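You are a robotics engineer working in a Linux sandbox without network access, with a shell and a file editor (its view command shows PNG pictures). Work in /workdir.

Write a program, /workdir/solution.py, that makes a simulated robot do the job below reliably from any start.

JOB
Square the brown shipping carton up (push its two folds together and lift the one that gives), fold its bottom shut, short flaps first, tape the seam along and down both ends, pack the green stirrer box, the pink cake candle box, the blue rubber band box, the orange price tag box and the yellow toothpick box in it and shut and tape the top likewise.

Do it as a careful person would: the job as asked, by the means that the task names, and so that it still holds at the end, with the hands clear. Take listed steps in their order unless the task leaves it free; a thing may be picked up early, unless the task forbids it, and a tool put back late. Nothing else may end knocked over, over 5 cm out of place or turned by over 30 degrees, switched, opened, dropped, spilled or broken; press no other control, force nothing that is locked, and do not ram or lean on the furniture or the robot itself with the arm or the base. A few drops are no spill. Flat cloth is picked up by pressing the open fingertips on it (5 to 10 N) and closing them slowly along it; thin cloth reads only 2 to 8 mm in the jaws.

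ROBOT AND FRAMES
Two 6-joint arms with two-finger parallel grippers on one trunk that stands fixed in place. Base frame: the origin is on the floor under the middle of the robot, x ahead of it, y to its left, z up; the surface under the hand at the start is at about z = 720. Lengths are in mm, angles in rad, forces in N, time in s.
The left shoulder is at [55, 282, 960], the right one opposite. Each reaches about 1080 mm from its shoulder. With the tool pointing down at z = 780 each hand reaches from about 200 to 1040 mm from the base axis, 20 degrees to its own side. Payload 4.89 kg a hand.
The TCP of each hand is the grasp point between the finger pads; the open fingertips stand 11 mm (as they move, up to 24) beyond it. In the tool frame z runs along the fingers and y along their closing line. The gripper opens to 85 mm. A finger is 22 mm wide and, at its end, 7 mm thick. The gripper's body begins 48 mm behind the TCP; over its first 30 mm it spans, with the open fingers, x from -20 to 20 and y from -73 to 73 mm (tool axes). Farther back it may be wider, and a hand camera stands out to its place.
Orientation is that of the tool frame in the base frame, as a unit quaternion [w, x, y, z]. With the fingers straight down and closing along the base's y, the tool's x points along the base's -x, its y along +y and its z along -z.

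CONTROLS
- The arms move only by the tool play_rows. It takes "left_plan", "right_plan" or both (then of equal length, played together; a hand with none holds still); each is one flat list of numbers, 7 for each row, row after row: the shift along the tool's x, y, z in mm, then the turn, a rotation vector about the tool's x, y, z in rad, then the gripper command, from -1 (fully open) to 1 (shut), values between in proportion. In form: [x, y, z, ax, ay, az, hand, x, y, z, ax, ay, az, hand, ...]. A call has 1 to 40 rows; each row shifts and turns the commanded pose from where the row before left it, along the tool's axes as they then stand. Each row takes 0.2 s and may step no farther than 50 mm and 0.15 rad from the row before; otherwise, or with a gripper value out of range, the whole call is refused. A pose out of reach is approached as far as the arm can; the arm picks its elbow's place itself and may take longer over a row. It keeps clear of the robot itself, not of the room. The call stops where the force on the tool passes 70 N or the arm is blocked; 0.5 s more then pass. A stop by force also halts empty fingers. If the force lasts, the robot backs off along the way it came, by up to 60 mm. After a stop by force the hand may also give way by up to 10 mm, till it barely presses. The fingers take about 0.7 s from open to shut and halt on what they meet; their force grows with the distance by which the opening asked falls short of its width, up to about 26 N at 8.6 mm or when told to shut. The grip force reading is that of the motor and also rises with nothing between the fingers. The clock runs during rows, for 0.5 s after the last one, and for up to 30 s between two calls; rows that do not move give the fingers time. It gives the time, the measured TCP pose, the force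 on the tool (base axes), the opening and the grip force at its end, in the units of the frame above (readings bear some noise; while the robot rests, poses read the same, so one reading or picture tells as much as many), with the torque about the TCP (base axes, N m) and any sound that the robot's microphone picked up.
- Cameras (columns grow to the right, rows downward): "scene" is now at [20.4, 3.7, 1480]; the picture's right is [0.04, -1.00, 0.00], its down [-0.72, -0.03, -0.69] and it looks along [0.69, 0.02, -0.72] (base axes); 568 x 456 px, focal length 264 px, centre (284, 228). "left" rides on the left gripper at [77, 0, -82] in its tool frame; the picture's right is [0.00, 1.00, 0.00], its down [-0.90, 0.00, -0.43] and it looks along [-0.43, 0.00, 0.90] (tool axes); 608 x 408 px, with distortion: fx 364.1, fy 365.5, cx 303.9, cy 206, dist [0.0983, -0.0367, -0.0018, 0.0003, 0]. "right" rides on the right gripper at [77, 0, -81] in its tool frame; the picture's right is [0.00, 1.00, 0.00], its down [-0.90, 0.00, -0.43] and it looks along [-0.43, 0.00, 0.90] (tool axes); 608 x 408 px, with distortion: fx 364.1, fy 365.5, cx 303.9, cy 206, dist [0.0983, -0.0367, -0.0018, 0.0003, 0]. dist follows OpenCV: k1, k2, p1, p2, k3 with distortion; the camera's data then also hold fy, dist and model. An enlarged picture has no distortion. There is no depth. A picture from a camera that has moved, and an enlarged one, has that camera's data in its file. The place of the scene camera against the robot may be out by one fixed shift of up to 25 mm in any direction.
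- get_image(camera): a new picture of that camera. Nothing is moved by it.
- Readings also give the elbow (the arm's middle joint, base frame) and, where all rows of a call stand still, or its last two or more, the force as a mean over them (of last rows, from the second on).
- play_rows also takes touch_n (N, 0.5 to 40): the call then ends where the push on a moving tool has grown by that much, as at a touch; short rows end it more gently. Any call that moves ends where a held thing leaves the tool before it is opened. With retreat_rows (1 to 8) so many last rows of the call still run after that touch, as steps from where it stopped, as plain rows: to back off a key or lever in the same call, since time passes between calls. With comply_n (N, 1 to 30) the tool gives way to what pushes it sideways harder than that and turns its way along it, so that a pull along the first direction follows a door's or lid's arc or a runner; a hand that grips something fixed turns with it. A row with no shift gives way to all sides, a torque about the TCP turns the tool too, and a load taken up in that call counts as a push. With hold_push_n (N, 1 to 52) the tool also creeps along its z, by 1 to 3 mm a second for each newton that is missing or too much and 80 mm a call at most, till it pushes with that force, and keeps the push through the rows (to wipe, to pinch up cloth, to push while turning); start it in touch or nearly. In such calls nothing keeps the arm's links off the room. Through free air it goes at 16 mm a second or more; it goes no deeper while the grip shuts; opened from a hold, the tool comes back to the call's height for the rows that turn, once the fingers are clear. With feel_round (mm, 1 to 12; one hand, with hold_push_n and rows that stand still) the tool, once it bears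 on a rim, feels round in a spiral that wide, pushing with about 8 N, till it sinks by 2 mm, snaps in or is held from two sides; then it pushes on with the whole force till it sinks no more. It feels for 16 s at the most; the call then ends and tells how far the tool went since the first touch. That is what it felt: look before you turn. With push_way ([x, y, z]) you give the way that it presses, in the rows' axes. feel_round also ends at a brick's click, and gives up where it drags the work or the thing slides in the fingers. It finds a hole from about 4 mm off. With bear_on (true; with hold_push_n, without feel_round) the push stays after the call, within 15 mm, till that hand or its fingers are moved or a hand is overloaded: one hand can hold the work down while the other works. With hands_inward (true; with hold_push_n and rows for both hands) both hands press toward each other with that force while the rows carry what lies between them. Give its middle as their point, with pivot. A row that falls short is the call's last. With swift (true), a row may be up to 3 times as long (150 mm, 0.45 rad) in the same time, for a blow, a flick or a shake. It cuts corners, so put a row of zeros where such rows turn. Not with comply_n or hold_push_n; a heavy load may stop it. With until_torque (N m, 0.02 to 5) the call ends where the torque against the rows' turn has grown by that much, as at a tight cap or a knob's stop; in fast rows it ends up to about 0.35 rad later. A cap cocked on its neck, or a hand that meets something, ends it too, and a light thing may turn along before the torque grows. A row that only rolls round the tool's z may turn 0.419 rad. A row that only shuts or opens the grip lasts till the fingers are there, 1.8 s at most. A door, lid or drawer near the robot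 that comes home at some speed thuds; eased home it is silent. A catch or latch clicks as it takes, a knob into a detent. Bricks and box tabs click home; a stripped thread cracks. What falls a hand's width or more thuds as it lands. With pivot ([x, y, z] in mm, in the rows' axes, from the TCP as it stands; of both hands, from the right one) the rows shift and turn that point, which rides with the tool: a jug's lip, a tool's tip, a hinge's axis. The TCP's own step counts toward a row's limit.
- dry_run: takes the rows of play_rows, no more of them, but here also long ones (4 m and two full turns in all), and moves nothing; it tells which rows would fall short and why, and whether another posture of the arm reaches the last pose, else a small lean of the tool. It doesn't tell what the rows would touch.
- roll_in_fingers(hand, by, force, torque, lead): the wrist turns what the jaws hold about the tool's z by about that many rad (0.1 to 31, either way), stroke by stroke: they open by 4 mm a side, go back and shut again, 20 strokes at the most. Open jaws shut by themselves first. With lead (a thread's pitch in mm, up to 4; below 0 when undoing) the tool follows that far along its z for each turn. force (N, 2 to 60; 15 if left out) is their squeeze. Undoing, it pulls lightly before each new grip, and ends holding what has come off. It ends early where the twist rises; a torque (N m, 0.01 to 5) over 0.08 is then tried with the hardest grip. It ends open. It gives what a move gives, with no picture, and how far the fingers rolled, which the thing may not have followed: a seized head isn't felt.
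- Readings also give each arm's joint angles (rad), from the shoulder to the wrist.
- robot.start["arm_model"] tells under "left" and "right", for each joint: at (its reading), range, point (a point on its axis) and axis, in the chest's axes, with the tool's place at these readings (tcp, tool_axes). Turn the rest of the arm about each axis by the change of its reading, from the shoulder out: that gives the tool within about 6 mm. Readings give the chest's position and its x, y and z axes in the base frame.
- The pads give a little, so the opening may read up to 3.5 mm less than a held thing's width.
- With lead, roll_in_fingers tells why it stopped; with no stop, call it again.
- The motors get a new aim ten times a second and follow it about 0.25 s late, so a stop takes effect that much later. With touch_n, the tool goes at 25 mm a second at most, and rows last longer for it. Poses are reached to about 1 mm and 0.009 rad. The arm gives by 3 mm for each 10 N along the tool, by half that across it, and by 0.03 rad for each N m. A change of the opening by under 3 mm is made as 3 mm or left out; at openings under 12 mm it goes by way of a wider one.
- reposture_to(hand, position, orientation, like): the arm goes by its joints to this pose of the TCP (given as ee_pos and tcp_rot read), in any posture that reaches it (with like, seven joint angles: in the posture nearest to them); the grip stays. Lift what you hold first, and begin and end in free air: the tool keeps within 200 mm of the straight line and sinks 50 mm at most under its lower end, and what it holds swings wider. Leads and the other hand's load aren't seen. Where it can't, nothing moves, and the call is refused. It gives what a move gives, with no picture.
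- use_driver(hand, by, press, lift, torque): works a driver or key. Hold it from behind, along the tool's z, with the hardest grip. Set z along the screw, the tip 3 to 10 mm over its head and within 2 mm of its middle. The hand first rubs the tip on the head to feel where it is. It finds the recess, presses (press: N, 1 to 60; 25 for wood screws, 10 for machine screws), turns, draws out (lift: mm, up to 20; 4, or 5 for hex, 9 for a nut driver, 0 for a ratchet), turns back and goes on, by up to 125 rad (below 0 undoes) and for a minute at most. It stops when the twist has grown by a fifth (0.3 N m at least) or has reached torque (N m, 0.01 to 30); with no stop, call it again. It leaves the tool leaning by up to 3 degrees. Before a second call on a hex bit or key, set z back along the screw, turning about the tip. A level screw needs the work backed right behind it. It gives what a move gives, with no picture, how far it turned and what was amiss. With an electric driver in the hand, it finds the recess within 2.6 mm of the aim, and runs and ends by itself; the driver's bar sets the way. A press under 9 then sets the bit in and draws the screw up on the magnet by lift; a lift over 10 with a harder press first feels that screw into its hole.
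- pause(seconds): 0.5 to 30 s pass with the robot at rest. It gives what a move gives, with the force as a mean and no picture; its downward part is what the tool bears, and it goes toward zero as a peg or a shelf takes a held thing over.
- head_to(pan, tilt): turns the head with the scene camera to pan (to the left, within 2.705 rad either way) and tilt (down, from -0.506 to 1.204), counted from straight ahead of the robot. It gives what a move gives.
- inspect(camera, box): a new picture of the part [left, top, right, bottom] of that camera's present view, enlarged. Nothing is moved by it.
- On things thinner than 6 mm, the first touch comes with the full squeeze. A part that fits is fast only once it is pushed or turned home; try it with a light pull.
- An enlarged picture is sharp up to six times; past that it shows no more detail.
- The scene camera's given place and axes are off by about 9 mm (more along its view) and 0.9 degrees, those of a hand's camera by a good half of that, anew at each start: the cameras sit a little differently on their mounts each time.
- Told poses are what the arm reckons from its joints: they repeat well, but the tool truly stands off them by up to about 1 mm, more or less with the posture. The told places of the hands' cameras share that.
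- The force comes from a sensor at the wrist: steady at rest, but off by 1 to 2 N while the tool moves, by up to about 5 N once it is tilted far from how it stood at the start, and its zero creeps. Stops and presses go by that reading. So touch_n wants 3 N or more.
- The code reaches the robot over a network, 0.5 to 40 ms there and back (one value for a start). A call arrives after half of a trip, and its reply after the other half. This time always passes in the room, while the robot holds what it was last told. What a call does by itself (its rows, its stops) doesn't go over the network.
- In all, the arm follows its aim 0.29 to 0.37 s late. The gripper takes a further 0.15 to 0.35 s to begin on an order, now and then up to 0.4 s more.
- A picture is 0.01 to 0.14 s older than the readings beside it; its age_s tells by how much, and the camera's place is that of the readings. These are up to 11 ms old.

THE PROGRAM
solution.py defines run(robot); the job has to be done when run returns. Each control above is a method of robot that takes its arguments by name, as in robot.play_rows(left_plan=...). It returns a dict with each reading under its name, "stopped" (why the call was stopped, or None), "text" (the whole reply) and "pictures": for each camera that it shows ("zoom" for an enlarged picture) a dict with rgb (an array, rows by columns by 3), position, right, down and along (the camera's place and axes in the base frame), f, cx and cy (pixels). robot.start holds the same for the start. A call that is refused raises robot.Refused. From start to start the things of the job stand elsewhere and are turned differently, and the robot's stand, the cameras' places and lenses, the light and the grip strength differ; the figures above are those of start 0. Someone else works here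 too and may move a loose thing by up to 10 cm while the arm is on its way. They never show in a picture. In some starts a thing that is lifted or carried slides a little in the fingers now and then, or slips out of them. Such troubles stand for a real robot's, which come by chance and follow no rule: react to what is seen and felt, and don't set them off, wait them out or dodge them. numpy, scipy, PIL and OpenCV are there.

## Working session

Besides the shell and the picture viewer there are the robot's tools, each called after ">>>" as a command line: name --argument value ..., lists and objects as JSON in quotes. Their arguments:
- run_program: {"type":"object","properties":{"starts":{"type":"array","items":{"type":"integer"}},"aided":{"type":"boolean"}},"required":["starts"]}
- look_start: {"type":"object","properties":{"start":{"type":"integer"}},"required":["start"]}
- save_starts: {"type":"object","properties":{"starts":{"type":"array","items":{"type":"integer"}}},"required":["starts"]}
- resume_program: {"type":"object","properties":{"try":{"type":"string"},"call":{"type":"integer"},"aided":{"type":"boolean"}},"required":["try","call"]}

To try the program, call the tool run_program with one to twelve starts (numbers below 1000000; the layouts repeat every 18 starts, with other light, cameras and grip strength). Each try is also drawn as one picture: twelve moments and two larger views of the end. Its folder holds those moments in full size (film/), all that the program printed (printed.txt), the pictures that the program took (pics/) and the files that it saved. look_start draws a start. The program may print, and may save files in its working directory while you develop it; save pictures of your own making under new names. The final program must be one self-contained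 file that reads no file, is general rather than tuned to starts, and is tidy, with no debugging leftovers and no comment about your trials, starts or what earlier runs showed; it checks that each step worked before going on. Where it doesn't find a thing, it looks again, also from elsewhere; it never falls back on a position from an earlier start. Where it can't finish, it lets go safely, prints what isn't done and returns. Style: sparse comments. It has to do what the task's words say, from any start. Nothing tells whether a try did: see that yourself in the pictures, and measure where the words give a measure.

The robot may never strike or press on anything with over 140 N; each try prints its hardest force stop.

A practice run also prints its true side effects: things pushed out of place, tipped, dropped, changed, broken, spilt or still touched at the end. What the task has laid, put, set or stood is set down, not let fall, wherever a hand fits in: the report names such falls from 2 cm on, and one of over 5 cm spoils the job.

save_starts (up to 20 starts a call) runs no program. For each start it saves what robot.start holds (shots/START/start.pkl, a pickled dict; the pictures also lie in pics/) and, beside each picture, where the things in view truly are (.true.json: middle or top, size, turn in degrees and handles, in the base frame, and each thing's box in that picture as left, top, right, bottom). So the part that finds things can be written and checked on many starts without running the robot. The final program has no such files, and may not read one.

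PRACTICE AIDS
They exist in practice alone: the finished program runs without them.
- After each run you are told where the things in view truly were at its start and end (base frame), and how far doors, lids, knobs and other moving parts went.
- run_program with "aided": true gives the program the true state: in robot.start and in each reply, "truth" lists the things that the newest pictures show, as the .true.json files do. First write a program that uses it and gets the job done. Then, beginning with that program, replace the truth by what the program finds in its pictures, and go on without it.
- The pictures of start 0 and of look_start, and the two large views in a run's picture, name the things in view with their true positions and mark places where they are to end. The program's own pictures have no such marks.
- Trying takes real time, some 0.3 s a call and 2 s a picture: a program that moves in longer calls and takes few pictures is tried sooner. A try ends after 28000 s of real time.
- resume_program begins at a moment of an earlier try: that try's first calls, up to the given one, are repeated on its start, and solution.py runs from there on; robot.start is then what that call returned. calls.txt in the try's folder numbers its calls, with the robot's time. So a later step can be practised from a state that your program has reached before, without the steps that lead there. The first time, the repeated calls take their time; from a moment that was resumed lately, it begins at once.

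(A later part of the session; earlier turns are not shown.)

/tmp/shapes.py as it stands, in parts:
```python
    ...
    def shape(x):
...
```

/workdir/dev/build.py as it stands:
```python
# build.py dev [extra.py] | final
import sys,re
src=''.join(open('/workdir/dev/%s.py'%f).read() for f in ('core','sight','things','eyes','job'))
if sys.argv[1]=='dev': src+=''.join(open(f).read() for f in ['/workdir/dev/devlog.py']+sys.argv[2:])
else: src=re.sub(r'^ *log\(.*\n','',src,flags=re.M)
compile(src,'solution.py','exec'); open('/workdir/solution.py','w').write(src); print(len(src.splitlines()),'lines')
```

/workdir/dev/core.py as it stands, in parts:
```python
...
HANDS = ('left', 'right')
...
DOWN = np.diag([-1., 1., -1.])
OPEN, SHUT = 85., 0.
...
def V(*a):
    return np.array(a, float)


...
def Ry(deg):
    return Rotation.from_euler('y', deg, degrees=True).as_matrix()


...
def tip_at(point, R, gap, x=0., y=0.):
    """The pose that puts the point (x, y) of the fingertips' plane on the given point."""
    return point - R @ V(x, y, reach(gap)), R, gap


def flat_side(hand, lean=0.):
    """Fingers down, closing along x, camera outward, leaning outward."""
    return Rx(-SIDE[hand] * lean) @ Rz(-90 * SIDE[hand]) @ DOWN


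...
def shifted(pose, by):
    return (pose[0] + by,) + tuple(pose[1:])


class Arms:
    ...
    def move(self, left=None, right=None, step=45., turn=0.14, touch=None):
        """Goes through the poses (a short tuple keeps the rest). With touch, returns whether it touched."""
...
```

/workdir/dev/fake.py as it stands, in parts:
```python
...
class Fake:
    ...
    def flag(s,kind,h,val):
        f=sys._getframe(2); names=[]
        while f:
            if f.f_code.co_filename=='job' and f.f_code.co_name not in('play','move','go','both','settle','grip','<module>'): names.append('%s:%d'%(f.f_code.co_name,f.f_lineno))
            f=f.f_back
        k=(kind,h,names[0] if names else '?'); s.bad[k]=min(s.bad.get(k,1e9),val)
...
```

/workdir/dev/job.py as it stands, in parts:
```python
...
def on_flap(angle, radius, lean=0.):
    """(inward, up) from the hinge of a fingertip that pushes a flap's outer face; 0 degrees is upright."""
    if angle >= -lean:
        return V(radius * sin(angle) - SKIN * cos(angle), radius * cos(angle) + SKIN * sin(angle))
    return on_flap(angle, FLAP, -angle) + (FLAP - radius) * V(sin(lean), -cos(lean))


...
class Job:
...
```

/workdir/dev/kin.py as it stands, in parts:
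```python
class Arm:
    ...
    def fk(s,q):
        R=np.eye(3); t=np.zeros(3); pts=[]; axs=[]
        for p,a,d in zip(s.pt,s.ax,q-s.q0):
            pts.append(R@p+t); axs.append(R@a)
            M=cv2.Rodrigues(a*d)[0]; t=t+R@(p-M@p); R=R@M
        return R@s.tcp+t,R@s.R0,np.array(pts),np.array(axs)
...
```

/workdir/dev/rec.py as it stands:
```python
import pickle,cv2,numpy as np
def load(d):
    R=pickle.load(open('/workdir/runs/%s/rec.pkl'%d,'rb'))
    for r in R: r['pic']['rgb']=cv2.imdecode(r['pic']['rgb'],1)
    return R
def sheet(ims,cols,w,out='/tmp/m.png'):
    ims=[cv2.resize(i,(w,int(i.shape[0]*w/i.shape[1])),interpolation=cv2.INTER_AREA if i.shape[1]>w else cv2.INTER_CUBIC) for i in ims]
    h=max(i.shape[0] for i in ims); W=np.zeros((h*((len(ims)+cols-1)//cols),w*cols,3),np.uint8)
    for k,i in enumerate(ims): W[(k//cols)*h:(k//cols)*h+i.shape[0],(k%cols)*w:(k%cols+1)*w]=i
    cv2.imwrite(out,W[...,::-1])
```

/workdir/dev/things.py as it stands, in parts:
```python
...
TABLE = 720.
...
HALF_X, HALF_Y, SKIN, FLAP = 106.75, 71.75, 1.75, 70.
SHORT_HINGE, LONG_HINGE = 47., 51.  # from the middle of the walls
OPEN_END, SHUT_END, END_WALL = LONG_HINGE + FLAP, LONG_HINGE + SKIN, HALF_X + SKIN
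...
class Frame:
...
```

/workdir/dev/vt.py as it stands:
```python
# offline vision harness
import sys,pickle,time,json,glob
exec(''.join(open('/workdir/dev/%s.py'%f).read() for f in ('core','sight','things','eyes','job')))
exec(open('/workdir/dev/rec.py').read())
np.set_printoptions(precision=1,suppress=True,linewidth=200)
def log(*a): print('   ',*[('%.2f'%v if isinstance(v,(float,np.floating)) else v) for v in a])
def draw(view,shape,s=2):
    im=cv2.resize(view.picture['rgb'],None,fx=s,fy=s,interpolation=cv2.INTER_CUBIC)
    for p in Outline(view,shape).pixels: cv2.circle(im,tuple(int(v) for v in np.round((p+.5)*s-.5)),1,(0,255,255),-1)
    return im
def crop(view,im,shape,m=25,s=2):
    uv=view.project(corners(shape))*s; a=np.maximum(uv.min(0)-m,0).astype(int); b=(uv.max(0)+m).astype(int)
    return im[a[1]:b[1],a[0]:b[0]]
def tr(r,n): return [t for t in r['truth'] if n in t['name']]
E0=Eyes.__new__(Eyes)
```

View /tmp/m.png

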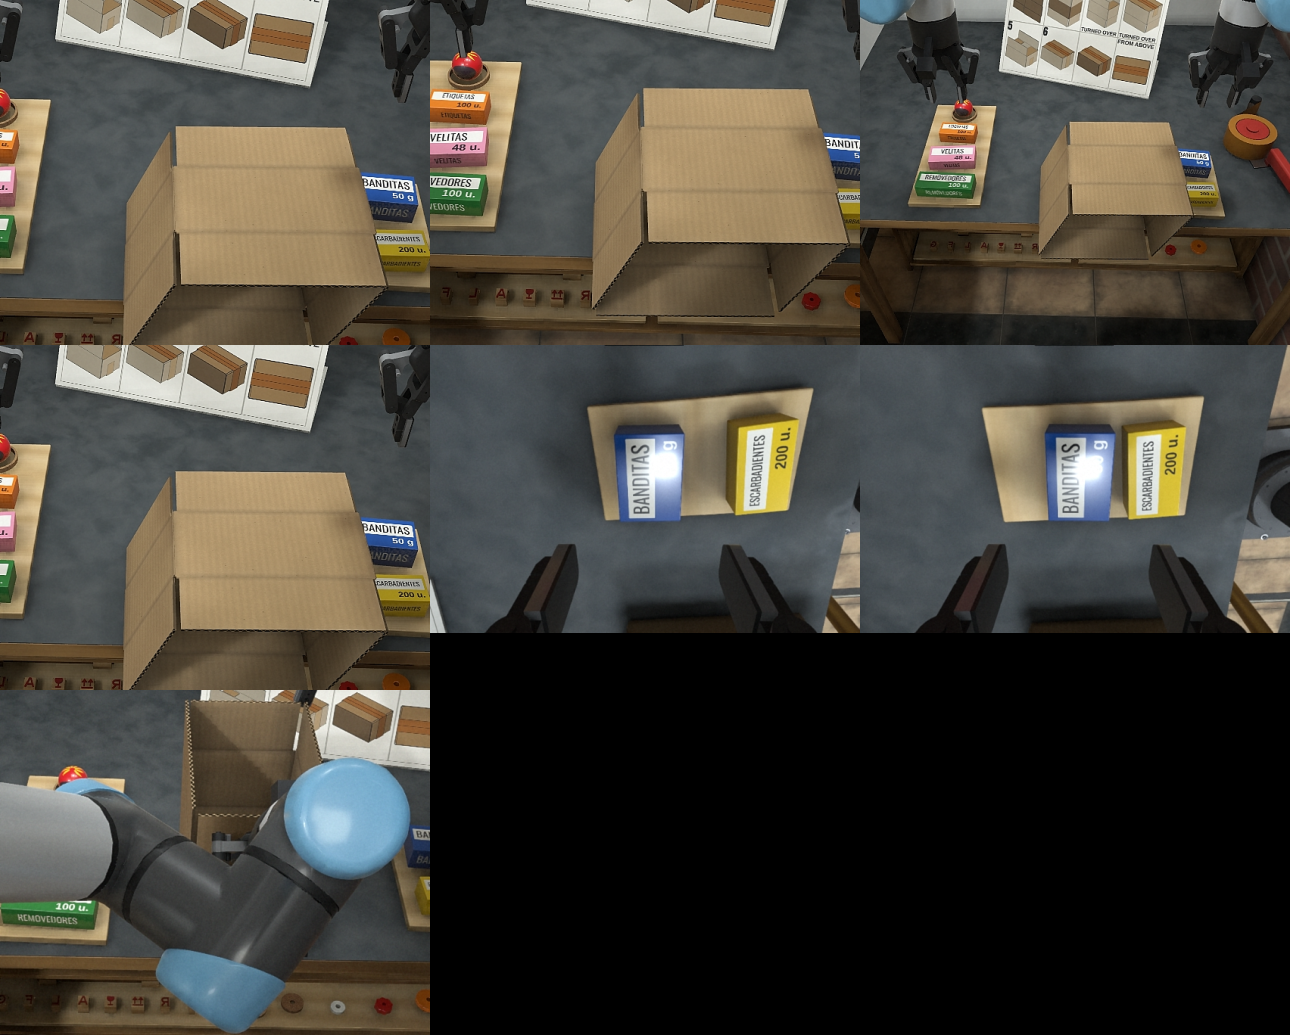

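```bash
cd /workdir; tail -12 runs/029_start130/calls.txt; grep -h -E " held | sag " runs/02[89]_*/log.txt | cut -c1-120; cat dev/kin.py dev/fake.py dev/check.py
```

```text
85 118.6 s play_rows
86 121.9 s play_rows
87 123.2 s play_rows
88 124.6 s play_rows
89 126.3 s play_rows
90 126.3 s inspect
91 129.9 s play_rows
92 129.9 s inspect
93 134.9 s play_rows
94 134.9 s inspect
95 136.3 s play_rows
96 137.2 s play_rows
175 sag 0.15 [-190.2   31.     0. ]
311 held [ 0.1 -1.   1. ] 0.71
343 held [ 0.4 -3.6 -0.6] 0.71
378 held [-0.8  1.5 -0.3] 0.49
378 held [12.8 -7.3  0.9] 0.54
378 held [-10.   -9.2  -9. ] 0.53
378 held [-4.8 12.   0.7] 0.62
378 held [-1.5  3.2 13.6] 0.33
378 held [ -0.1   0.7 -30.4] 0.60
510 held [-3.2  5.3 -5.5] 0.50
510 held [9.2 1.  1.2] 0.41
510 held [-7.2 -0.6  1.5] 0.45
510 held [ 0.2 11.5 -5. ] 0.58
510 held [-3.   4.7 12. ] 0.79
510 held [ -0.4   1.7 -15.6] 0.64
542 held [2.2 0.1 4.9] 0.42
542 held [ 9.9 -1.7 -4.2] 0.45
542 held [ -8.8 -10.2  -5.4] 0.52
542 held [-2.4 10.1 -3.1] 0.32
542 held [ 4.5 -6.9 14.5] 0.53
542 held [  5.7 -10.6  -2.7] 0.72
556 held [2.1 0.3 4.6] 0.42
556 held [10.2 -2.3 -3.3] 0.36
556 held [-6.5 -9.1 -1. ] 0.54
556 held [-3.7 12.  -5. ] 0.41
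556 held [ 4.3 -6.4 13.6] 0.58
556 held [  5.7 -10.9  -3.3] 0.72
570 held [1.5 0.6 4. ] 0.44
570 held [ 9.9 -2.6 -3.6] 0.41
570 held [-9.1 -9.6 -5.3] 0.56
570 held [-4.  11.9 -5.5] 0.41
570 held [ 3.9 -6.1 12.9] 0.53
570 held [  5.5 -10.7  -3.5] 0.72
664 sag 1.0 [-191.5   31.     0. ]
172 sag 0.91 [-189.6   31.    -0. ]
303 held [-3.1  6.5 -3.4] 0.50
303 held [13.4 -4.6  8.8] 0.56
303 held [-6.  -2.   8.7] 0.75
303 held [-3.4  6.7 -3.7] 0.52
303 held [ 0.2 -0.2 11.8] 0.47
303 held [-0.4  7.  -4.2] 0.42
318 held [-2.9  5.6 -3.2] 0.53
318 held [14.  -3.4  5.9] 0.51
318 held [-6.4 -0.5  2.2] 0.71
318 held [-2.9  5.7 -3.3] 0.55
318 held [-4.5 -0.8  4.8] 0.64
318 held [-0.7  5.8 -3.9] 0.47
183 sag 3.1 [-194.5   31.    -0. ]
315 held [-1.7  0.4  1.2] 0.92
347 held [-3.7  2.3  0.3] 0.94
381 held [-1.5  1.1  0.5] 1.00
418 held [ 1.2 -1.2 -9.9] 0.56
418 held [ 9.6 -3.6 -1.7] 0.54
418 held [-3.8 -4.1 -0.2] 0.73
418 held [4.4 4.3 1. ] 0.50
418 held [ 0.1  5.5 13.7] 0.61
418 held [ -2.   -3.6 -21.1] 0.73
510 held [-0.9  2.7  0.9] 1.00
602 sag 1.9 [-195.7   31.     0. ]
164 sag 2.4 [-188.4   31.     0. ]
319 held [ 0.5 -2.9 -0.9] 0.67
319 held [15.6 -2.5 -0.2] 0.73
319 held [-12.2  -0.8   3.9] 0.49
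319 held [-2.3 12.8 -1.5] 0.62
319 held [-0.6  0.4  7. ] 0.54
319 held [ -0.5   4.5 -14.6] 0.51
171 sag 1.0 [-194.1   31.    -0. ]
303 held [0.6 0.7 0.8] 0.72
336 held [ 1.2 -0.1  0.6] 0.82
378 held [  5.1 -11.7  -2.9] 0.75
395 held [ 4.3 -9.6 -2.6] 0.77
429 held [-3.7  4.6 -0.5] 0.95
460 held [  8.6 -10.7   1.2] 0.63
460 held [11.1 -8.1  2.4] 0.69
460 held [-9.6 -7.3 -3. ] 0.60
460 held [ 3.3  4.  -1.2] 0.52
460 held [ 8.4 -7.9 13.9] 0.64
460 held [ 0.6 11.3  0.1] 0.47
474 held [ 5.  -3.3  3.5] 0.40
474 held [  7.7   4.3 -12.4] 0.45
474 held [-12.3  -4.9  -7.6] 0.40
474 held [ 2.5  3.8 -0.6] 0.50
474 held [ 7.7 -8.1 14.3] 0.59
474 held [-0.3 11.4  0.6] 0.50
570 sag 1.0 [-195.4   31.     0. ]
182 sag 1.8 [-188.9   31.     0. ]
306 held [ 0.   0.  19.8 -0. ] [-1.8  1.4 -2.4 -0.3] 0.29 0.74
338 held [ 0.  0. 17.  0.] [-0.8  1.2  1.3  0. ] 0.18 1.00
371 held [ 0.  -0.  20.6  0. ] [-2.8 -2.   0.2  0.4] 0.24 1.00
412 held [-16.7  -0.   19.4   0. ] [-2.2  0.7  1.9  0.6] 0.06 1.00
476 held [-0.  -0.  20.2  0. ] [-1.4 -2.  -0.8  1.1] 0.18 0.99
567 sag 1.5 [-192.9   31.    -0. ]
175 sag 2.8 [-193.7   31.     0. ]
308 held [ 0.  -0.  19.8 -0. ] [ 0.4  1.  -4.5 -2.8] 0.36 0.69
342 held [ 0. -0. 17. -0.] [-0.6  0.1  0.7 -0.3] 0.17 1.00
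378 held [-0.   0.  20.6 -0. ] [-0.8 -0.5 -1.3  0.9] 0.14 1.00
412 held [-0.  -0.  19.4 -0. ] [ 1.   0.6 -2.2 -1.7] 0.28 0.74
182 sag 1.5 [-193.6   31.    -0. ]
309 held [-0.   0.  19.8  0. ] [ 0.1  0.1 -3.6 -1.2] 0.30 0.74
341 held [-6. -0. 17. -0.] [ 1.6  0.6 -2.8 -0.6] 0.38 0.67
196 sag 2.4 [-192.3   31.     0. ]
328 held [ 0.   0.  19.8  0. ] [-0.5 -0.1 -1.2 -0.3] 0.25 1.00
363 held [ 0. -0. 17.  0.] [-1.  -0.7  0.1 -0.2] 0.18 1.00
399 held [-0.   0.  20.6 -0. ] [-2.1 -9.8 -1.   0.6] 0.16 0.98
433 held [-0.   0.  19.4  0. ] [-0.5 -0.5  0.1  0.8] 0.10 1.00
179 sag -0.74 [-192.9   31.    -0. ]
305 held [ 0.  -0.  19.8  0. ] [ 0.   0.7 -0.7 -2.1] 0.18 0.98
336 held [-0.  0. 17.  0.] [ 0.   0.9  0.7 -1.3] 0.20 0.98
368 held [-0.  -0.  20.6  0. ] [-1.9  0.3  0.2  2.2] 0.18 0.99
401 held [ 0.  -0.  19.4 -0. ] [-0.6  1.   0.2 -0.1] 0.18 1.00
170 sag 6.2 [-195.3   31.    -0. ]
299 held [-0.  -0.  19.8 -0. ] [ 1.2  1.2 -7.   0.2] 0.44 0.69
331 held [-0. -0. 17. -0.] [-0.7 -0.2  0.3 -0.6] 0.14 1.00
365 held [-0.   0.  20.6  0. ] [-0.2  0.5 -1.3 -0.4] 0.13 1.00
403 held [-0.  -0.  19.4  0. ] [-2.5 -0.2  2.  10.6] 1.1 0.49
181 sag 0.89 [-192.2   31.     0. ]
310 held [-0.  -0.  19.8 -0. ] [-1.7  1.   0.1 -1. ] 0.22 1.00
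343 held [-18.   0.  17.   0.] [-1.5  1.7 -3.1 -3.2] 0.30 0.77
378 held [ 0.   0.  20.6 -0. ] [1.6 0.3 0.5 0.6] 0.16 1.00
410 held [-0.   0.  19.4 -0. ] [-1.4  0.4  0.9 -0.3] 0.20 0.98
471 held [-0.   0.  20.2 -0. ] [1.8 0.4 0.4 1.4] 0.15 1.00
568 sag 0.45 [-190.2   31.    -0. ]
174 sag 0.44 [-196.   31.    0.]
300 held [-0.  -0.  19.8 -0. ] [-0.7 -0.   0.4  0. ] 0.21 0.99
331 held [ 0. -0. 17.  0.] [-0.9 -0.2  1.   0.2] 0.12 1.00
366 held [-0.   0.  20.6 -0. ] [-1.8 -0.1  0.2  0.7] 0.16 1.00
424 held [-0.  -0.  19.4  0. ] [-0.3 -0.1  1.1 -0.8] 0.18 1.00
504 held [ 0.   0.  20.2 -0. ] [-1.1 -0.6  0.2  1.8] 0.16 0.99
601 sag -0.00 [-195.4   31.     0. ]
189 sag -0.29 [-195.4   31.    -0. ]
322 held [ 0.  -0.  19.8  0. ] [-1.2  0.4 -3.8 -0.7] 0.39 0.65
356 held [-0. -0. 17.  0.] [-0.4 -0.4  1.4 -0.2] 0.19 1.00
390 held [ 0.  -0.  20.6 -0. ] [-1.2 -1.  -1.2 -0.6] 0.17 1.00
423 held [ 0.   0.  19.4 -0. ] [-2.3 -0.5  1.3  0.8] 0.23 0.99
182 sag 2.7 [-189.7   31.     0. ]
338 held [ 0.  -0.  19.8  0. ] [-0.3  0.3 -1.3 -0.5] 0.20 1.00
370 held [-0. -0. 17.  0.] [ 0.4  1.6 -4.7 -3. ] 0.41 0.69
class Arm:
    def __init__(s,model,chest):
        k=[0,1,3,4,5,6]
        s.q0=np.array(model['at'])[k]; s.lim=np.array(model['range'])[k]
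        s.pt=np.array(model['point'])[k]+chest; s.ax=np.array(model['axis'])[k]
        s.ax/=np.linalg.norm(s.ax,axis=1)[:,None]
        s.tcp=np.array(model['tcp'])+chest; s.R0=Rot.from_matrix(np.array(model['tool_axes']).T).as_matrix()
    def fk(s,q):
        R=np.eye(3); t=np.zeros(3); pts=[]; axs=[]
        for p,a,d in zip(s.pt,s.ax,q-s.q0):
            pts.append(R@p+t); axs.append(R@a)
            M=cv2.Rodrigues(a*d)[0]; t=t+R@(p-M@p); R=R@M
        return R@s.tcp+t,R@s.R0,np.array(pts),np.array(axs)
    def ik(s,q,p,R,n=30):
        q=np.array(q,float)
        for _ in range(n):
            p1,R1,pts,axs=s.fk(q)
            e=np.r_[p-p1,300*Rot.from_matrix(R@R1.T).as_rotvec()]
            if np.linalg.norm(e)<0.05: break
            J=np.vstack([np.cross(axs,p1-pts).T,300*axs.T])
            d=np.linalg.solve(J.T@J+25*np.eye(6),J.T@e)
            q+=d/max(1,np.abs(d).max()/0.4)
        return q,np.linalg.norm(e)
    def follow(s,q,poses,show=True):
        p,R=s.fk(q)[:2]; out=[]
        for P in poses:
            P=(np.array(P[0],float),P[1]); w=Rot.from_matrix(R.T@P[1]).as_rotvec(); n=int(max(np.linalg.norm(P[0]-p)/30,np.linalg.norm(w)/0.1))+1
            worst=0; mar=9; step=0
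            for i in range(1,n+1):
                q1,e=s.ik(q,p+(P[0]-p)*i/n,R@Rot.from_rotvec(w*i/n).as_matrix()); step=max(step,np.abs(q1-q).max()); q=q1
                worst=max(worst,e); mar=min(mar,(q-s.lim[:,0]).min(),(s.lim[:,1]-q).min())
            p,R=P[:2]; out.append((q,worst,mar,step))
            if show:
                pts=s.fk(q)[2]
                print('  q',np.round(q,2).tolist(),'err %.1f margin %.2f step %.2f'%(worst,mar,step),'w1',pts[3].astype(int),'w2',pts[4].astype(int))
        return q if show else out
# offline stand-in robot: kinematics only, reports joint margins along the program's path
import pickle,json,glob,sys
exec(open('/workdir/dev/base.py').read()); exec(open('/workdir/dev/kin.py').read())
import os; DEBUG=os.environ.get('DBG')
class Fake:
    class Refused(Exception): pass
    def __init__(s,n):
        s.start=S=pickle.load(open('/workdir/shots/%d/start.pkl'%n,'rb')); s.t=0
        s.arm={h:Arm(S['arm_model'][h],np.array(S['chest position'])) for h in HANDS}
        s.q={h:s.arm[h].q0.copy() for h in HANDS}
        s.p={h:(np.array(S[h+'_ee_pos']),q2R(S[h+'_tcp_rot'])) for h in HANDS}; s.g={h:85 for h in HANDS}
        s.bad={}
    def reply(s,stopped=None):
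        r={'t':s.t,'stopped':stopped,'text':''}
        for h in HANDS:
            x,y,z,w=Rot.from_matrix(s.p[h][1]).as_quat(); q=s.q[h]
            r.update({h+'_ee_pos':list(s.p[h][0]),h+'_tcp_rot':[w,x,y,z],h+'_contact_force':[0,0,0],h+'_finger_gap':s.g[h],h+'_joint angles':[q[0],q[1],0,*q[2:]]})
        return r
    def head_to(s,**k): return s.reply()
    def pause(s,seconds): s.t+=seconds; return s.reply()
    def flag(s,kind,h,val):
        f=sys._getframe(2); names=[]
        while f:
            if f.f_code.co_filename=='job' and f.f_code.co_name not in('play','move','go','both','settle','grip','<module>'): names.append('%s:%d'%(f.f_code.co_name,f.f_lineno))
            f=f.f_back
        k=(kind,h,names[0] if names else '?'); s.bad[k]=min(s.bad.get(k,1e9),val)
    def play_rows(s,touch_n=None,**plans):
        n=len(next(iter(plans.values())))//7
        if touch_n: n=max(1,int(n*0.55))
        for i in range(n):
            pts={}
            for k,rows in plans.items():
                h=k[:-5]; r=np.array(rows[7*i:7*i+7]); p,R=s.p[h]
                assert np.linalg.norm(r[:3])<=50 and np.linalg.norm(r[3:6])<=0.15 and abs(r[6])<=1,r
                s.p[h]=(p+R@r[:3],R@Rot.from_rotvec(r[3:6]).as_matrix()); s.g[h]=(1-r[6])*42.5
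                A=s.arm[h]; q,e=A.ik(s.q[h],*s.p[h]); st=np.abs(q-s.q[h]).max(); s.q[h]=q
                m=np.minimum(q-A.lim[:,0],A.lim[:,1]-q)
                if e>1: s.flag('reach',h,-e)
                elif q[2]<0.35: s.flag('stretch',h,q[2])
                m[2]=A.lim[2,1]-q[2]
                if m.min()<0.15: s.flag('limit q%d'%(m.argmin()+1),h,m.min())
                if st>0.45: s.flag('fast',h,-st)
                if abs(q[4])<0.25: s.flag('wrist',h,abs(q[4]))
            W={}
            for h in HANDS:
                p,R,pt,ax=s.arm[h].fk(s.q[h]); w2=p-242*R[:,2]
                if h=='right':
                    m=max(np.hypot(max(0,pt[2][0]-(s.edge-497)),max(0,1378-pt[2][2]))-60,pt[2][1]-s.wall-250)
                    if m<10: s.flag('shelf',h,m); s.el=(pt[2].astype(int),p.astype(int)); DEBUG and print(s.el,int(m))
                W[h]=np.array([p-110*R[:,2],p-170*R[:,2],w2,pt[4],(pt[4]+w2)/2,pt[3]])
                if W[h][2:,2].min()<795 and W[h][2+W[h][2:,2].argmin(),0]>s.edge-50: s.flag('low',h,W[h][2:,2].min())
            d=np.linalg.norm(W['left'][:,None]-W['right'][None],axis=2).min()
            if d<118: s.flag('close','both',d)
            y=W['right'][5]
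            if y[1]-s.wall<(125 if 930<y[2]<1090 else 75): s.flag('wall','right',y[1]-s.wall)
        s.t+=0.2*n+0.5
        return s.reply('stopped in row %d: changed by as much as was asked'%n if touch_n else None)
exec(open('/workdir/dev/fake.py').read())
src=''.join(open('/workdir/dev/%s.py'%f).read() for f in ('core','sight','things','eyes','job'))
src=src.replace('if abs(force - push) < 1.5 or i and push > 3','if 1').replace('off += give','off += 0*give').replace('(2 if push < 1 else 0)','0').replace('abs(missing) < 2','1')
src=src.replace("if not a.move(right=(p,), step=20, touch=8)","if not a.move(right=(p,), step=20)").replace("if not a.go(hand, at, step=15, touch=5)","if not a.go(hand, at, step=15)").replace("a.go(hand, (p,), step=15, touch=3.5)","a.go(hand, (p,), step=15)")
src=src.replace("abs(a.gap('right') - HANDLE_GAP) > 3","0").replace("self.arms.gap('right') < HANDLE_GAP - 7","0").replace("abs(a.gap(hand) - size[1] + 1.5) < 4","1").replace("a.gap(hand) > size[1] - 7","1").replace("a.gap(hand) < size[1] - 7","0")
for n in map(int,sys.argv[1:]):
    F=Fake(n); T={}
    for f in glob.glob('/workdir/shots/%d/pics/*.true.json'%n):
        for t in json.load(open(f))['things']: T[t['name']]=t
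    M={}; exec(compile(src,'job','exec'),M); Fr=M['Frame']
    g=[t for k,t in T.items() if 'green' in k][0]
    T.setdefault('long goods board',{'centre':[g['centre'][0]+125,g['centre'][1],730],'yaw':-90})
    sh=T['short goods board']['centre']
    T.setdefault('brown shipping carton',{'centre':[sh[0]+30,sh[1]+330,730],'yaw':-90})
    T.setdefault('red tape gun',{'centre':[sh[0]+50,sh[1]-170,749],'yaw':6})
    F.edge=T['long goods board']['centre'][0]-199; F.wall=T['red tape gun']['centre'][1]-205
    fr=lambda k,z=None,dy=0:Fr((*T[k]['centre'][:2],z or T[k]['centre'][2]),M['wrap'](T[k]['yaw']+dy))
    class Vw:
        def share(s,*a): return 1
        def mask(s,*a): return 1
    class Ey:
        def __init__(s,*a): s.n=0
        def table(s): return Vw()
        def scene(s,*a): return Vw()
        def hands(s,*h): return [Vw() for _ in h]
        def boards(s,v): return {h:np.array([*f.o[:2],f.yaw]) for h,f in s.calibrate().items()}
        def calibrate(s,*a): return {'left':fr('long goods board',732,90),'right':fr('short goods board',732,90)}
        def front_edge(s,*a): return F.edge+(15 if n in(4,12,8) else 0)
        def gun(s,v): return fr('red tape gun')
        def flat(s):
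            s.n+=1; b=s.calibrate()['right']
            if s.n<3: f=fr('brown shipping carton',720,90); return Fr(f(0,-70),f.yaw)
            return Fr((b(-90,55)[0]+12,max(b(-90,55)[1],b(50,55)[1])+179,720),0)
        def carton(s,model,guess,more,hands=()): return np.array([*guess.o[:2],guess.yaw,*more])
        def roller(s,*a): return np.zeros(2)
        def taped(s,*a): return 1
        def goods(s,name,*a,**k): return fr([k for k in T if name+' ' in k and 'box' in k][0]),M['GOODS'][name]
        def goods_near(s,name,thing,size,v): return thing,size
        def held(s,n,size,h,u): return u
        def room(s,*a): return 0
    M['Eyes']=Ey; M['note']=lambda *a:''; M['log']=lambda *a:None
    M['print']=lambda *x:print(*x) if 'packed' not in x[0] else None
    M['run'](F); G={}
    for (kind,h,fn),v in F.bad.items():
        k=(fn.split(':')[0],kind,h[0]); 
        if k not in G or v<G[k][0]: G[k]=(v,fn.split(':')[1])
    print(('== %d edge %d t %.0f: '%(n,F.edge,F.t)+'; '.join('%s:%s %s %s %.3g'%(k[0],v[1],k[1],k[2],v[0]) for k,v in G.items()))[:620])
```

```bash
cd /workdir; cat > dev/x2.py <<'E'
def MAIN(robot):
    job=Job(robot); a=job.arms
    job.edge,job.lane=646.,-118.
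    box=job.box=Frame((753.4,-119.1,TABLE+OPEN_END),1.); box.flaps=(0,0)
    pr=robot.play_rows
    class Rb:
        def __getattr__(s,k): return getattr(robot,k)
        def play_rows(s,**k):
            try: print('DRY',robot.dry_run(**{x:k[x] for x in k if 'plan' in x})['text'][:600])
            except Exception as e: print(e)
            r=pr(**k); print(r['text'][:1300]); return r
    a.robot=Rb()
    def far(angle, radius=44., clear=0.):
        inward, up = on_flap(angle, radius) - V(clear, 0)
        return tip_at(box(HALF_X - inward, -40, SHORT_HINGE + up), box.R @ flat_side('right', 12), SHUT, 11, 6.5)
    def backing(angle, radius=48., clear=0.):
        inward, up = on_flap(angle, radius) - V(clear, 0)
        return tip_at(box(inward - HALF_X, -5, SHORT_HINGE + up), box.R @ Ry(-42) @ DOWN, 54., -11)
    print(backing(0,48,16)[0],far(0,44,20)[0])
    a.move(left=[shifted(backing(0, 90, 50), V(0, 120, 0)), backing(0, 60, 40), backing(0, 48, 16)],
               right=[shifted(far(0, 100), V(-40, -160, 0)), shifted(far(0, 50, 20), V(0, -100, 0)), far(0, 44, 20)])
E
python3 dev/build.py dev dev/x2.py
```

```text
1410 lines
```

>>> resume_program --try "029_start130" --call 92

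```text
start 130: the program ran to its end; ended at 136 s after 5 calls; force stops 0; side effects: none; picture: runs/030_start130/film.png
truly, at the start (base frame, mm): brown shipping carton middle [849.0, -99.0, 722.0], turned -93.0 degrees; green stirrer box middle [709.0, 123.0, 747.0], turned -94.0 degrees; brown shipping carton inside top [805.0, -96.0, 793.0], turned -93.0 degrees; pink cake candle box middle [794.0, 120.0, 745.0], turned -88.0 degrees; blue rubber band box middle [828.0, -400.0, 749.0], turned -95.0 degrees; orange price tag box middle [875.0, 71.0, 746.0], turned -115.0 degrees; yellow toothpick box middle [739.0, -396.0, 747.0], turned -89.0 degrees; long goods board middle [834.0, 118.0, 730.0], turned -92.0 degrees; brown shipping carton left bottom flap middle [769.0, -59.0, 728.0], turned to 0.0 degrees (shut 90.0, open 0.0); brown shipping carton right bottom flap middle [756.0, -269.0, 724.0], turned to -0.0 degrees (shut 90.0, open 0.0); brown shipping carton front bottom flap middle [763.0, -94.0, 722.0], turned to 0.0 degrees (shut 90.0, open 0.0); brown shipping carton back bottom flap middle [754.0, -234.0, 731.0], turned to 0.0 degrees (shut 90.0, open 0.0); short goods board middle [787.0, -398.0, 726.0], turned -92.0 degrees; brown shipping carton left wall middle [851.0, -64.0, 728.0], turned to 2.0 degrees (shut 90.0, open 0.0); rubber ball middle [959.0, 114.0, 754.0], turned -92.0 degrees
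truly, at the end (base frame, mm): brown shipping carton middle [750.0, -48.0, 841.0], turned -179.0 degrees; green stirrer box middle [709.0, 123.0, 747.0], turned -94.0 degrees; brown shipping carton inside top [751.0, -119.0, 886.0], turned -179.0 degrees; pink cake candle box middle [794.0, 120.0, 745.0], turned -88.0 degrees; blue rubber band box middle [828.0, -400.0, 749.0], turned -95.0 degrees; orange price tag box middle [875.0, 71.0, 746.0], turned -115.0 degrees; yellow toothpick box middle [739.0, -396.0, 747.0], turned -89.0 degrees; brown shipping carton right bottom flap middle [643.0, -121.0, 924.0], turned to 0.1 degrees (shut 90.0, open 0.0); brown shipping carton left bottom flap middle [857.0, -118.0, 924.0], turned to 0.0 degrees (shut 90.0, open 0.0); brown shipping carton right wall middle [643.0, -121.0, 841.0], turned to 88.9 degrees (shut 90.0, open 0.0); brown shipping carton back bottom flap middle [750.0, -191.0, 928.0], turned to 0.0 degrees (shut 90.0, open 0.0); brown shipping carton left wall middle [857.0, -118.0, 841.0], turned to 88.9 degrees (shut 90.0, open 0.0); brown shipping carton front bottom flap middle [750.0, -48.0, 928.0], turned to 0.1 degrees (shut 90.0, open 0.0); brown shipping carton back wall middle [750.0, -191.0, 841.0], turned to 91.1 degrees (shut 90.0, open 0.0); brown shipping carton right top flap middle [643.0, -121.0, 759.0], turned to 0.1 degrees (shut 90.0, open 0.0); brown shipping carton left top flap middle [857.0, -118.0, 759.0], turned to 0.0 degrees (shut 90.0, open 0.0)
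truly, parts that move: brown shipping carton left bottom flap turns from 90 (shut) to 0 (open) degrees: 0 at the start, 0 to 0 on the way, 0 at the end; brown shipping carton right bottom flap turns from 90 (shut) to 0 (open) degrees: -0 at the start, -0 to 0.1 on the way, 0.1 at the end; brown shipping carton front bottom flap turns from 90 (shut) to 0 (open) degrees: 0 at the start, 0 to 0.1 on the way, 0.1 at the end; brown shipping carton back bottom flap turns from 90 (shut) to 0 (open) degrees: 0 at the start, 0 to 0 on the way, 0 at the end; brown shipping carton left wall turns from 90 (shut) to 0 (open) degrees: 2 at the start, 2 to 132.6 on the way, 88.9 at the end; brown shipping carton back wall turns from 90 (shut) to 0 (open) degrees: 178 at the start, 47.4 to 178 on the way, 91.1 at the end; brown shipping carton back top flap turns from 90 (shut) to 0 (open) degrees: 0 at the start, 0 to 0 on the way, 0 at the end; brown shipping carton front top flap turns from 90 (shut) to 0 (open) degrees: 0 at the start, 0 to 0.1 on the way, 0.1 at the end
[ 607.3 -126.7  943.7] [ 889.  -150.9  957.5]
DRY right hand would fall short: row 17, 18 (row 17: the arm would meet the other arm; short by 8.0 mm and 0.0 rad; another posture of the arm reaches the last pose)
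t: 136.3
left_ee_pos: [600.5, -126.3, 946.3]
left_tcp_rot: [0.358, -0.011, 0.934, 0.003]
left_contact_force: [1.1, -1.0, 1.0]
left_moment: [0.08, 0.19, 0.12]
left_finger_gap: 54.0
left_finger_force: 0.0
left_joint angles: [0.766, 0.634, 0.0, 1.562, 2.761, 2.063, 0.642]
left_elbow: [237.0, 241.1, 1302.1]
right_ee_pos: [888.6, -191.0, 960.6]
right_tcp_rot: [-0.075, 0.711, -0.695, -0.073]
right_contact_force: [0.2, 0.2, 0.1]
right_moment: [-0.02, 0.03, -0.04]
right_finger_gap: 0.0
right_finger_force: 21.8
right_joint angles: [0.052, 0.948, 0.0, 0.654, 1.613, 1.361, -1.539]
right_elbow: [403.9, -394.9, 1208.1]
right hand out of reach, approached as far as the arm can: row 17 (row 17: the arm would meet the other arm; short by 8.0 mm and 0.0 rad)
left joints allow a turn about the tool's z of: [3.665, -2.269]
right joints allow a turn about the tool's z of: [4.538, -1.396]
chest position: [0.2, 0.1, 959.8]
chest axes: [[1.0, 0.0001, -0.0001], [-0.0001, 1.0, 0.0], [0.0001, 0.0, 1.0]]
head pan, tilt: [0.0, 0.799]
^^^^
               right=[shifted(far(0, 100), V(-40, -160, 0)), shifted(far(0, 50, 20), V(0, -100, 0)), far(0, 44, 20)])
               ^^^^^^^^^^^^^^^^^^^^^^^^^^^^^^^^^^^^^^^^^^^^^^^^^^^^^^^^^^^^^^^^^^^^^^^^^^^^^^^^^^^^^^^^^^^^^^^^^^^^^^
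  File "solution.py", line 154, in move
    raise Trouble('the %s hand fell short of its aim' % hand)
<run_path>.Trouble: the right hand fell short of its aim
```

```bash
cd /workdir; ls shots | tr '\n' ' '; cat > /tmp/a.py <<'E'
exec(open('/workdir/dev/fake.py').read())
np.set_printoptions(precision=2,suppress=True,linewidth=200)
F=Fake(4)
for h,q in (('left',[0.766, 0.634, 1.562, 2.761, 2.063, 0.642]),('right',[0.052, 0.948, 0.654, 1.613, 1.361, -1.539])):
    p,R,pt,ax=F.arm[h].fk(np.array(q)); print(h,p.round(),'\n',np.c_[pt.round(),ax])
E
python3 /tmp/a.py
```

```text
0 1 10 11 12 13 14 15 16 17 2 3 4 5 6 7 8 9 left [ 600. -127.  946.] 
 [[  60.    420.    960.      0.      0.     -1.  ]
 [ -36.    321.    960.      0.69    0.72    0.  ]
 [ 236.    241.   1303.      0.69    0.72    0.  ]
 [ 466.     20.   1073.     -0.69   -0.72   -0.  ]
 [ 378.    -71.   1073.      0.61   -0.59    0.54]
 [ 505.   -129.   1052.     -0.67   -0.01    0.74]]
right [ 889. -192.  960.] 
 [[  60.   -420.    960.      0.      0.      1.  ]
 [  53.   -282.    960.     -0.05    1.      0.  ]
 [ 404.   -395.   1208.     -0.05    1.     -0.  ]
 [ 796.   -375.   1196.      0.05   -1.     -0.  ]
 [ 789.   -248.   1196.     -1.     -0.05   -0.01]
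 [ 889.   -222.   1099.     -0.      0.21   -0.98]]
```

View /workdir/runs/029_start130/film/11_137s.png

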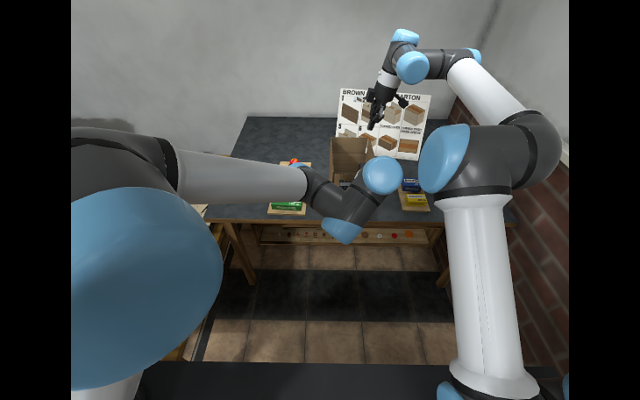

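```bash
cd /workdir; python3 - <<'E'
s=open('dev/fake.py').read()
s=s.replace("class Fake:","""def body(A,q):
    p,R,pt,ax=A.fk(q); z=R[:,2]; w2=p-242*z; n=(pt[4]-pt[3]); n/=np.linalg.norm(n); e1=pt[2]+131*n; a5=(w2-pt[4])/np.linalg.norm(w2-pt[4])
    S=[(pt[1],e1,60),(e1+15*n,pt[2],60),(pt[2],pt[3],45),(pt[3],pt[4],42),(pt[4]-15*a5,w2,42),(w2-15*z,p-100*z,42)]
    return np.vstack([np.c_[np.linspace(a,b,14),np.full(14,r),np.full(14,i)] for i,(a,b,r) in enumerate(S)])
def clearance(arm,q):
    L,R=(body(arm[h],q[h]) for h in HANDS)
    d=np.linalg.norm(L[:,None,:3]-R[None,:,:3],axis=2)-L[:,None,3]-R[None,:,3]; i,j=np.unravel_index(d.argmin(),d.shape)
    return d.min(),'%d%d'%(L[i,4],R[j,4])
class Fake:""")
s=s.replace("            if d<118: s.flag('close','both',d)\n","            d,which=clearance(s.arm,s.q)\n            if d<CLOSE: s.flag('close'+which,'both',d)\n").replace("import os;","import os; CLOSE=float(os.environ.get('CLOSE',85));")
open('dev/fake.py','w').write(s)
E
cat > /tmp/a.py <<'E'
exec(open('/workdir/dev/fake.py').read())
F=Fake(4)
print(clearance(F.arm,{'left':np.array([0.766, 0.634, 1.562, 2.761, 2.063, 0.642]),'right':np.array([0.052, 0.948, 0.654, 1.613, 1.361, -1.539])}))
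E
python3 /tmp/a.py; time python3 dev/check.py 4 15 0 12
```

```text
(np.float64(39.84251789997367), '51')
== 4 edge 635 t 406: push_open:865 close55 b 47.4; shut:982 close51 b 31.3; shut:989 close54 b 64.2; shut:1012 close55 b 31.6
== 15 edge 548 t 405: push_open:865 close55 b 47.4; shut:982 close50 b 71.6; shut:989 close51 b 66.4; shut:989 close54 b 65.4; shut:1012 close55 b 31.6; draw_strip:1172 limit q3 r 0.143
== 0 edge 551 t 404: push_open:865 close55 b 47.4; shut:989 close54 b 75.3; shut:1012 close55 b 31.6
== 12 edge 634 t 406: push_open:865 close55 b 47.4; shut:982 close51 b 50.7; shut:989 close54 b 72.5; shut:991 close53 b 83.9; shut:1012 close55 b 31.6; draw_strip:1152 stretch r 0.323
real	0m28.753s
user	0m21.595s
sys	0m0.139s
```

```bash
cd /workdir; sed -n 113,130p runs/029_start245/log.txt | cut -c1-200; echo; grep -E "orange" runs/029_start283/log.txt | cut -c1-160 | grep -E "near|gap|down|packed|\(82, 40, 28\)"; echo; grep -h -E " (gap|down) " runs/029*/log.txt | grep -v roll| awk '{printf "%s:%s:%s ", substr($2,1,2),substr($3,1,1),$4} END{print ""}'; grep -h "gun at" runs/029*/log.txt | cut -c1-60
```

```text
380 orange (82, 40, 28) [859.5 294.6 -80.5 746.   -0.5  -0. ] 0.71
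380 orange (82, 40, 28) [840.7 275.3   0.2 746.   -0.5  -0. ] 0.57
380 orange (82, 40, 28) [ 883.9 -510.   101.   746.    -0.    -0. ] -0.03
380 orange (82, 40, 28) [ 878.9 -514.6  207.7  746.    -0.1    0. ] 0.03
380 orange (82, 40, 28) [1151.  -179.2  -87.2  746.    -7.7   -0. ] 0.54
380 orange (82, 40, 28) [873.3 299.1 -81.3 734.   -1.2  -0. ] 0.75
380 orange (82, 40, 28) [867.6 304.1  62.3 734.    0.8  -0. ] 0.31
380 orange (82, 40, 28) [ 898.4 -517.6   99.4  734.     0.8    0. ] 0.08
380 orange (82, 40, 28) [ 892.9 -522.5  209.3  734.    -0.1    0. ] 0.16
380 orange (82, 40, 28) [1169.6 -181.7  -86.5  734.    -7.6   -0. ] 0.63
390 orange near [862.1 293.5 -92.5 740.1  -2.3  -0. ] 0.82
396 orange gap 39.6 [862.1 293.5 740.1] -92.5
398 carton [701.  -56.2  -2.4   2.1 -49.1 -49. ] 0.69
403 held [-0.  -0.  19.4  0. ] [-2.5 -0.2  2.  10.6] 1.1 0.49
409 orange down 0.00 [-0.  -0.  19.4  0. ] 7 [-0.3 -1.6  3. ]
414 orange near [654.6 -55.1  89.  767.1   0.1   0. ] 0.98
417 orange packed [-46.5  -0.9  -5.6] {1: 791.0, -1: 781.0} | w [700 -55 772] y-2; orange [654, -54, 767] y-91 t0; ftf -48; btf -47; bw 93; fbf 90
417 yellow (75, 42, 30) [ 721.2 -303.4   84.9  747.     0.2   -0. ] 0.95

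384 orange (82, 40, 28) [897.1 264.5 -80.2 745.7   0.5   0. ] 0.87
384 orange (82, 40, 28) [920.1 248.1  12.2 746.    0.    0. ] 0.45
384 orange (82, 40, 28) [897.9 264.2 -80.2 743.5   0.7   0. ] 0.78
384 orange (82, 40, 28) [899.8 241.5  11.8 734.1   2.7  -0. ] 0.30
410 orange near [896.7 264.3 -80.5 746.4   0.3  -0. ] 1.00
416 orange gap 39.2 [896.7 264.3 746.4] -80.5
431 orange down 0.00 [-0.3 -0.  20.6 -0.8] 7 [ 0.6  0.4 -0.2]
437 orange near [700.3 -60.   88.5 767.1   0.1   0. ] 0.95
439 orange packed [-47.7   0.8  -5.6] {1: 791.0, -1: 781.0} | w [748 -62 772] y-1; orange [701, -59, 767] y-91 t0; ftf -48; btf -48; bw 93

gu:d:[-0.3 gr:g:44.0 gr:d:1.1 pi:g:48.9 pi:d:0.00 bl:g:50.8 bl:d:0.00 or:g:39.2 or:d:0.00 ye:g:41.3 ye:g:41.3 ye:d:0.00 gu:d:[-0.4 gu:d:[ gr:g:44.4 gr:d:0.00 pi:g:49.2 pi:d:0.00 bl:g:51.2 bl:d:0.00 or:g:39.2 or:d:2.6 gu:d:[0.5 gr:g:44.1 gr:d:4.1 pi:g:48.8 pi:d:2.4 bl:g:67.1 bl:g:67.1 bl:g:67.1 bl:g:67.1 gu:d:[-0.3 gr:g:44.4 gr:d:0.00 pi:g:49.2 pi:d:0.00 bl:g:51.2 bl:d:1.0 or:g:39.6 or:d:0.00 gu:d:[-0.4 gr:g:44.0 gr:d:0.00 pi:g:48.8 pi:d:0.00 bl:g:50.8 bl:d:0.00 or:g:39.2 or:d:0.00 gu:d:[-0.1 gr:g:44.4 gr:d:0.00 pi:g:49.2 pi:d:0.00 bl:g:51.2 bl:d:0.00 or:g:39.6 or:d:0.00 gu:d:[ gr:g:43.9 gr:d:0.00 pi:g:48.8 pi:d:2.9 bl:g:50.8 bl:d:0.00 or:g:39.3 or:d:0.00 ye:g:41.2 ye:d:0.00 gu:d:[-0.6 gu:d:[-1. gr:g:44.0 gr:d:0.00 pi:g:48.8 pi:d:0.00 bl:g:50.8 bl:d:0.00 or:g:39.2 or:d:0.00 ye:g:41.2 ye:d:0.00 gu:d:[0.3 gu:d:[-0.7 gr:g:44.0 gr:d:0.00 pi:g:49.3 pi:d:0.00 bl:g:50.8 bl:d:0.00 or:g:39.2 or:d:0.00 gu:d:[0.4 gr:g:44.5 gr:g:44.5 gr:d:0.00 pi:g:49.2 pi:d:0.00 bl:g:67.3 bl:g:67.3 bl:g:67.3 
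164 gun at [ 760.3 -475.4  749. ] 9.1
551 gun at [ 769.1 -491.4  749. ] -6.6
158 gun at [ 761.2 -474.2  749. ] 9.3
166 gun at [ 801.5 -494.8  749. ] 7.9
180 gun at [ 794.1 -519.5  749. ] 6.5
161 gun at [ 765.3 -491.7  749. ] 11.0
153 gun at [ 806.9 -481.   749. ] 10.4
164 gun at [ 881.4 -483.6  749. ] 12.9
550 gun at [ 891.  -496.9  749. ] -3.3
157 gun at [ 848.1 -483.9  749. ] 3.5
583 gun at [ 853.3 -496.5  749. ] -8.0
173 gun at [ 748.7 -485.6  749. ] 8.4
164 gun at [ 761.6 -572.9  749. ] 10.0
```

```bash
cd /workdir; grep -E "yellow" runs/029_start110/log.txt | cut -c1-160 | grep -E "near|gap|down|packed|\(75, 42, 30\)"; echo; grep -E "green" runs/029_start321/log.txt | cut -c1-160 | grep -E "near|gap|down|packed|\(118, 45, 30\)"; grep -E " gun " runs/029_start187/log.txt; python3 - <<'E'
exec(open('/workdir/dev/vt.py').read())
for s in (110,130,149,168,187,206,226,245,264,283,302,321):
    R=load('029_start%d'%s); last={}
    out=[]
    for r in R:
        for t in r['truth']:
            n=t['name']
            if any(k in n for k in('gun','box','board','ball')):
                c=np.array(t['centre'])
                if n in last and 3<np.linalg.norm(c-last[n][0]) and c[2]<765 and last[n][0][2]<765 and not (abs(c[1]+70)<90 and 'box' in n): out.append('%s t%.0f-%.0f %s'%(n[:6],last[n][1],r['t'],(c-last[n][0]).astype(int)))
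                last[n]=c,r['t']
    print(s,'; '.join(out))
E
```

```text
426 yellow (75, 42, 30) [ 628.8 -308.7  -86.6  747.    -0.8    0. ] 0.95
426 yellow (75, 42, 30) [ 611.4 -294.6    7.4  747.    -0.    -0. ] 0.63
430 yellow near [ 629.3 -306.1  -85.   748.    -0.6    0. ] 0.99
436 yellow gap 41.3 [ 629.3 -306.1  748. ] -85.0
443 yellow (75, 42, 30) [ 628.3 -307.   -85.   748.    -0.2   -0. ] 0.86
443 yellow (75, 42, 30) [ 626.4 -301.   -84.9  735.7    0.8   -0.1] 0.62
463 yellow near [ 629.7 -305.2  -85.4  748.1   -0.4    0. ] 0.98
469 yellow gap 41.3 [ 629.7 -305.2  748.1] -85.4
481 yellow down 0.00 [-1.4 -0.  19.3  1.1] 7 [ 0.6 -0.1  1.8]
487 yellow near [648.2 -48.1  88.5 796.   -0.8   0. ] 0.76
490 yellow packed [-46.9   2.9  23.2] {1: 791.0, -1: 811.0} | w [692 -55 774] y-1; yellow [648, -52, 798] y-92 t1; btf -48; ftf -48; bw 93

299 green (118, 45, 30) [608.9 153.3  76.3 747.   -0.5  -0. ] 0.96
304 green near [608.8 152.6  75.9 747.   -0.5  -0. ] 1.00
310 green gap 44.5 [608.8 152.6 747. ] 75.9
318 green (118, 45, 30) [603.6 153.2  74.4 746.9  -0.2   0. ] 0.98
325 green near [603.7 152.5  74.5 746.9  -0.4  -0. ] 0.99
331 green gap 44.5 [603.7 152.5 746.9] 74.5
344 green down 0.00 [-0.3  0.  18.5 -0.5] 7 [ 0.  -0.1 -1.2]
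350 green near [ 736.7 -116.7   88.   740.1    2.2   -0. ] 0.97
353 green packed [ 48.8   0.4 -32.6] {1: 757.0, -1: 727.0} | w [ 686 -117  772] y-1; green  [735, -117, 742] y-92 t0; btf -48; ftf -48; bw 93; bbf 90
166 gun at [ 801.5 -494.8  749. ] 7.9
174 gun 21.8 [ 2.2  0.7 -0.1]
242 gun down [0.5 0.7 1.1]
110 blue r t261-273 [ 0 -4  0]
130 
149 
168 
187 
206 
226 
245 
264 
283 
302 
321 green  t304-318 [-5  0  0]; blue r t392-402 [-30  -1   0]
```

```bash
cd /workdir; python3 -c "
import cv2
i=cv2.imread('runs/029_start110/film.png'); print(i.shape)
h=i.shape[0]; cv2.imwrite('/tmp/m.png',i[int(h*0.52):])"; ls runs/029_start110/film
```

```text
(1000, 1280, 3)
00_0s.png
01_33s.png
02_57s.png
03_98s.png
04_129s.png
05_166s.png
06_207s.png
07_258s.png
08_322s.png
09_421s.png
10_520s.png
11_633s.png
```

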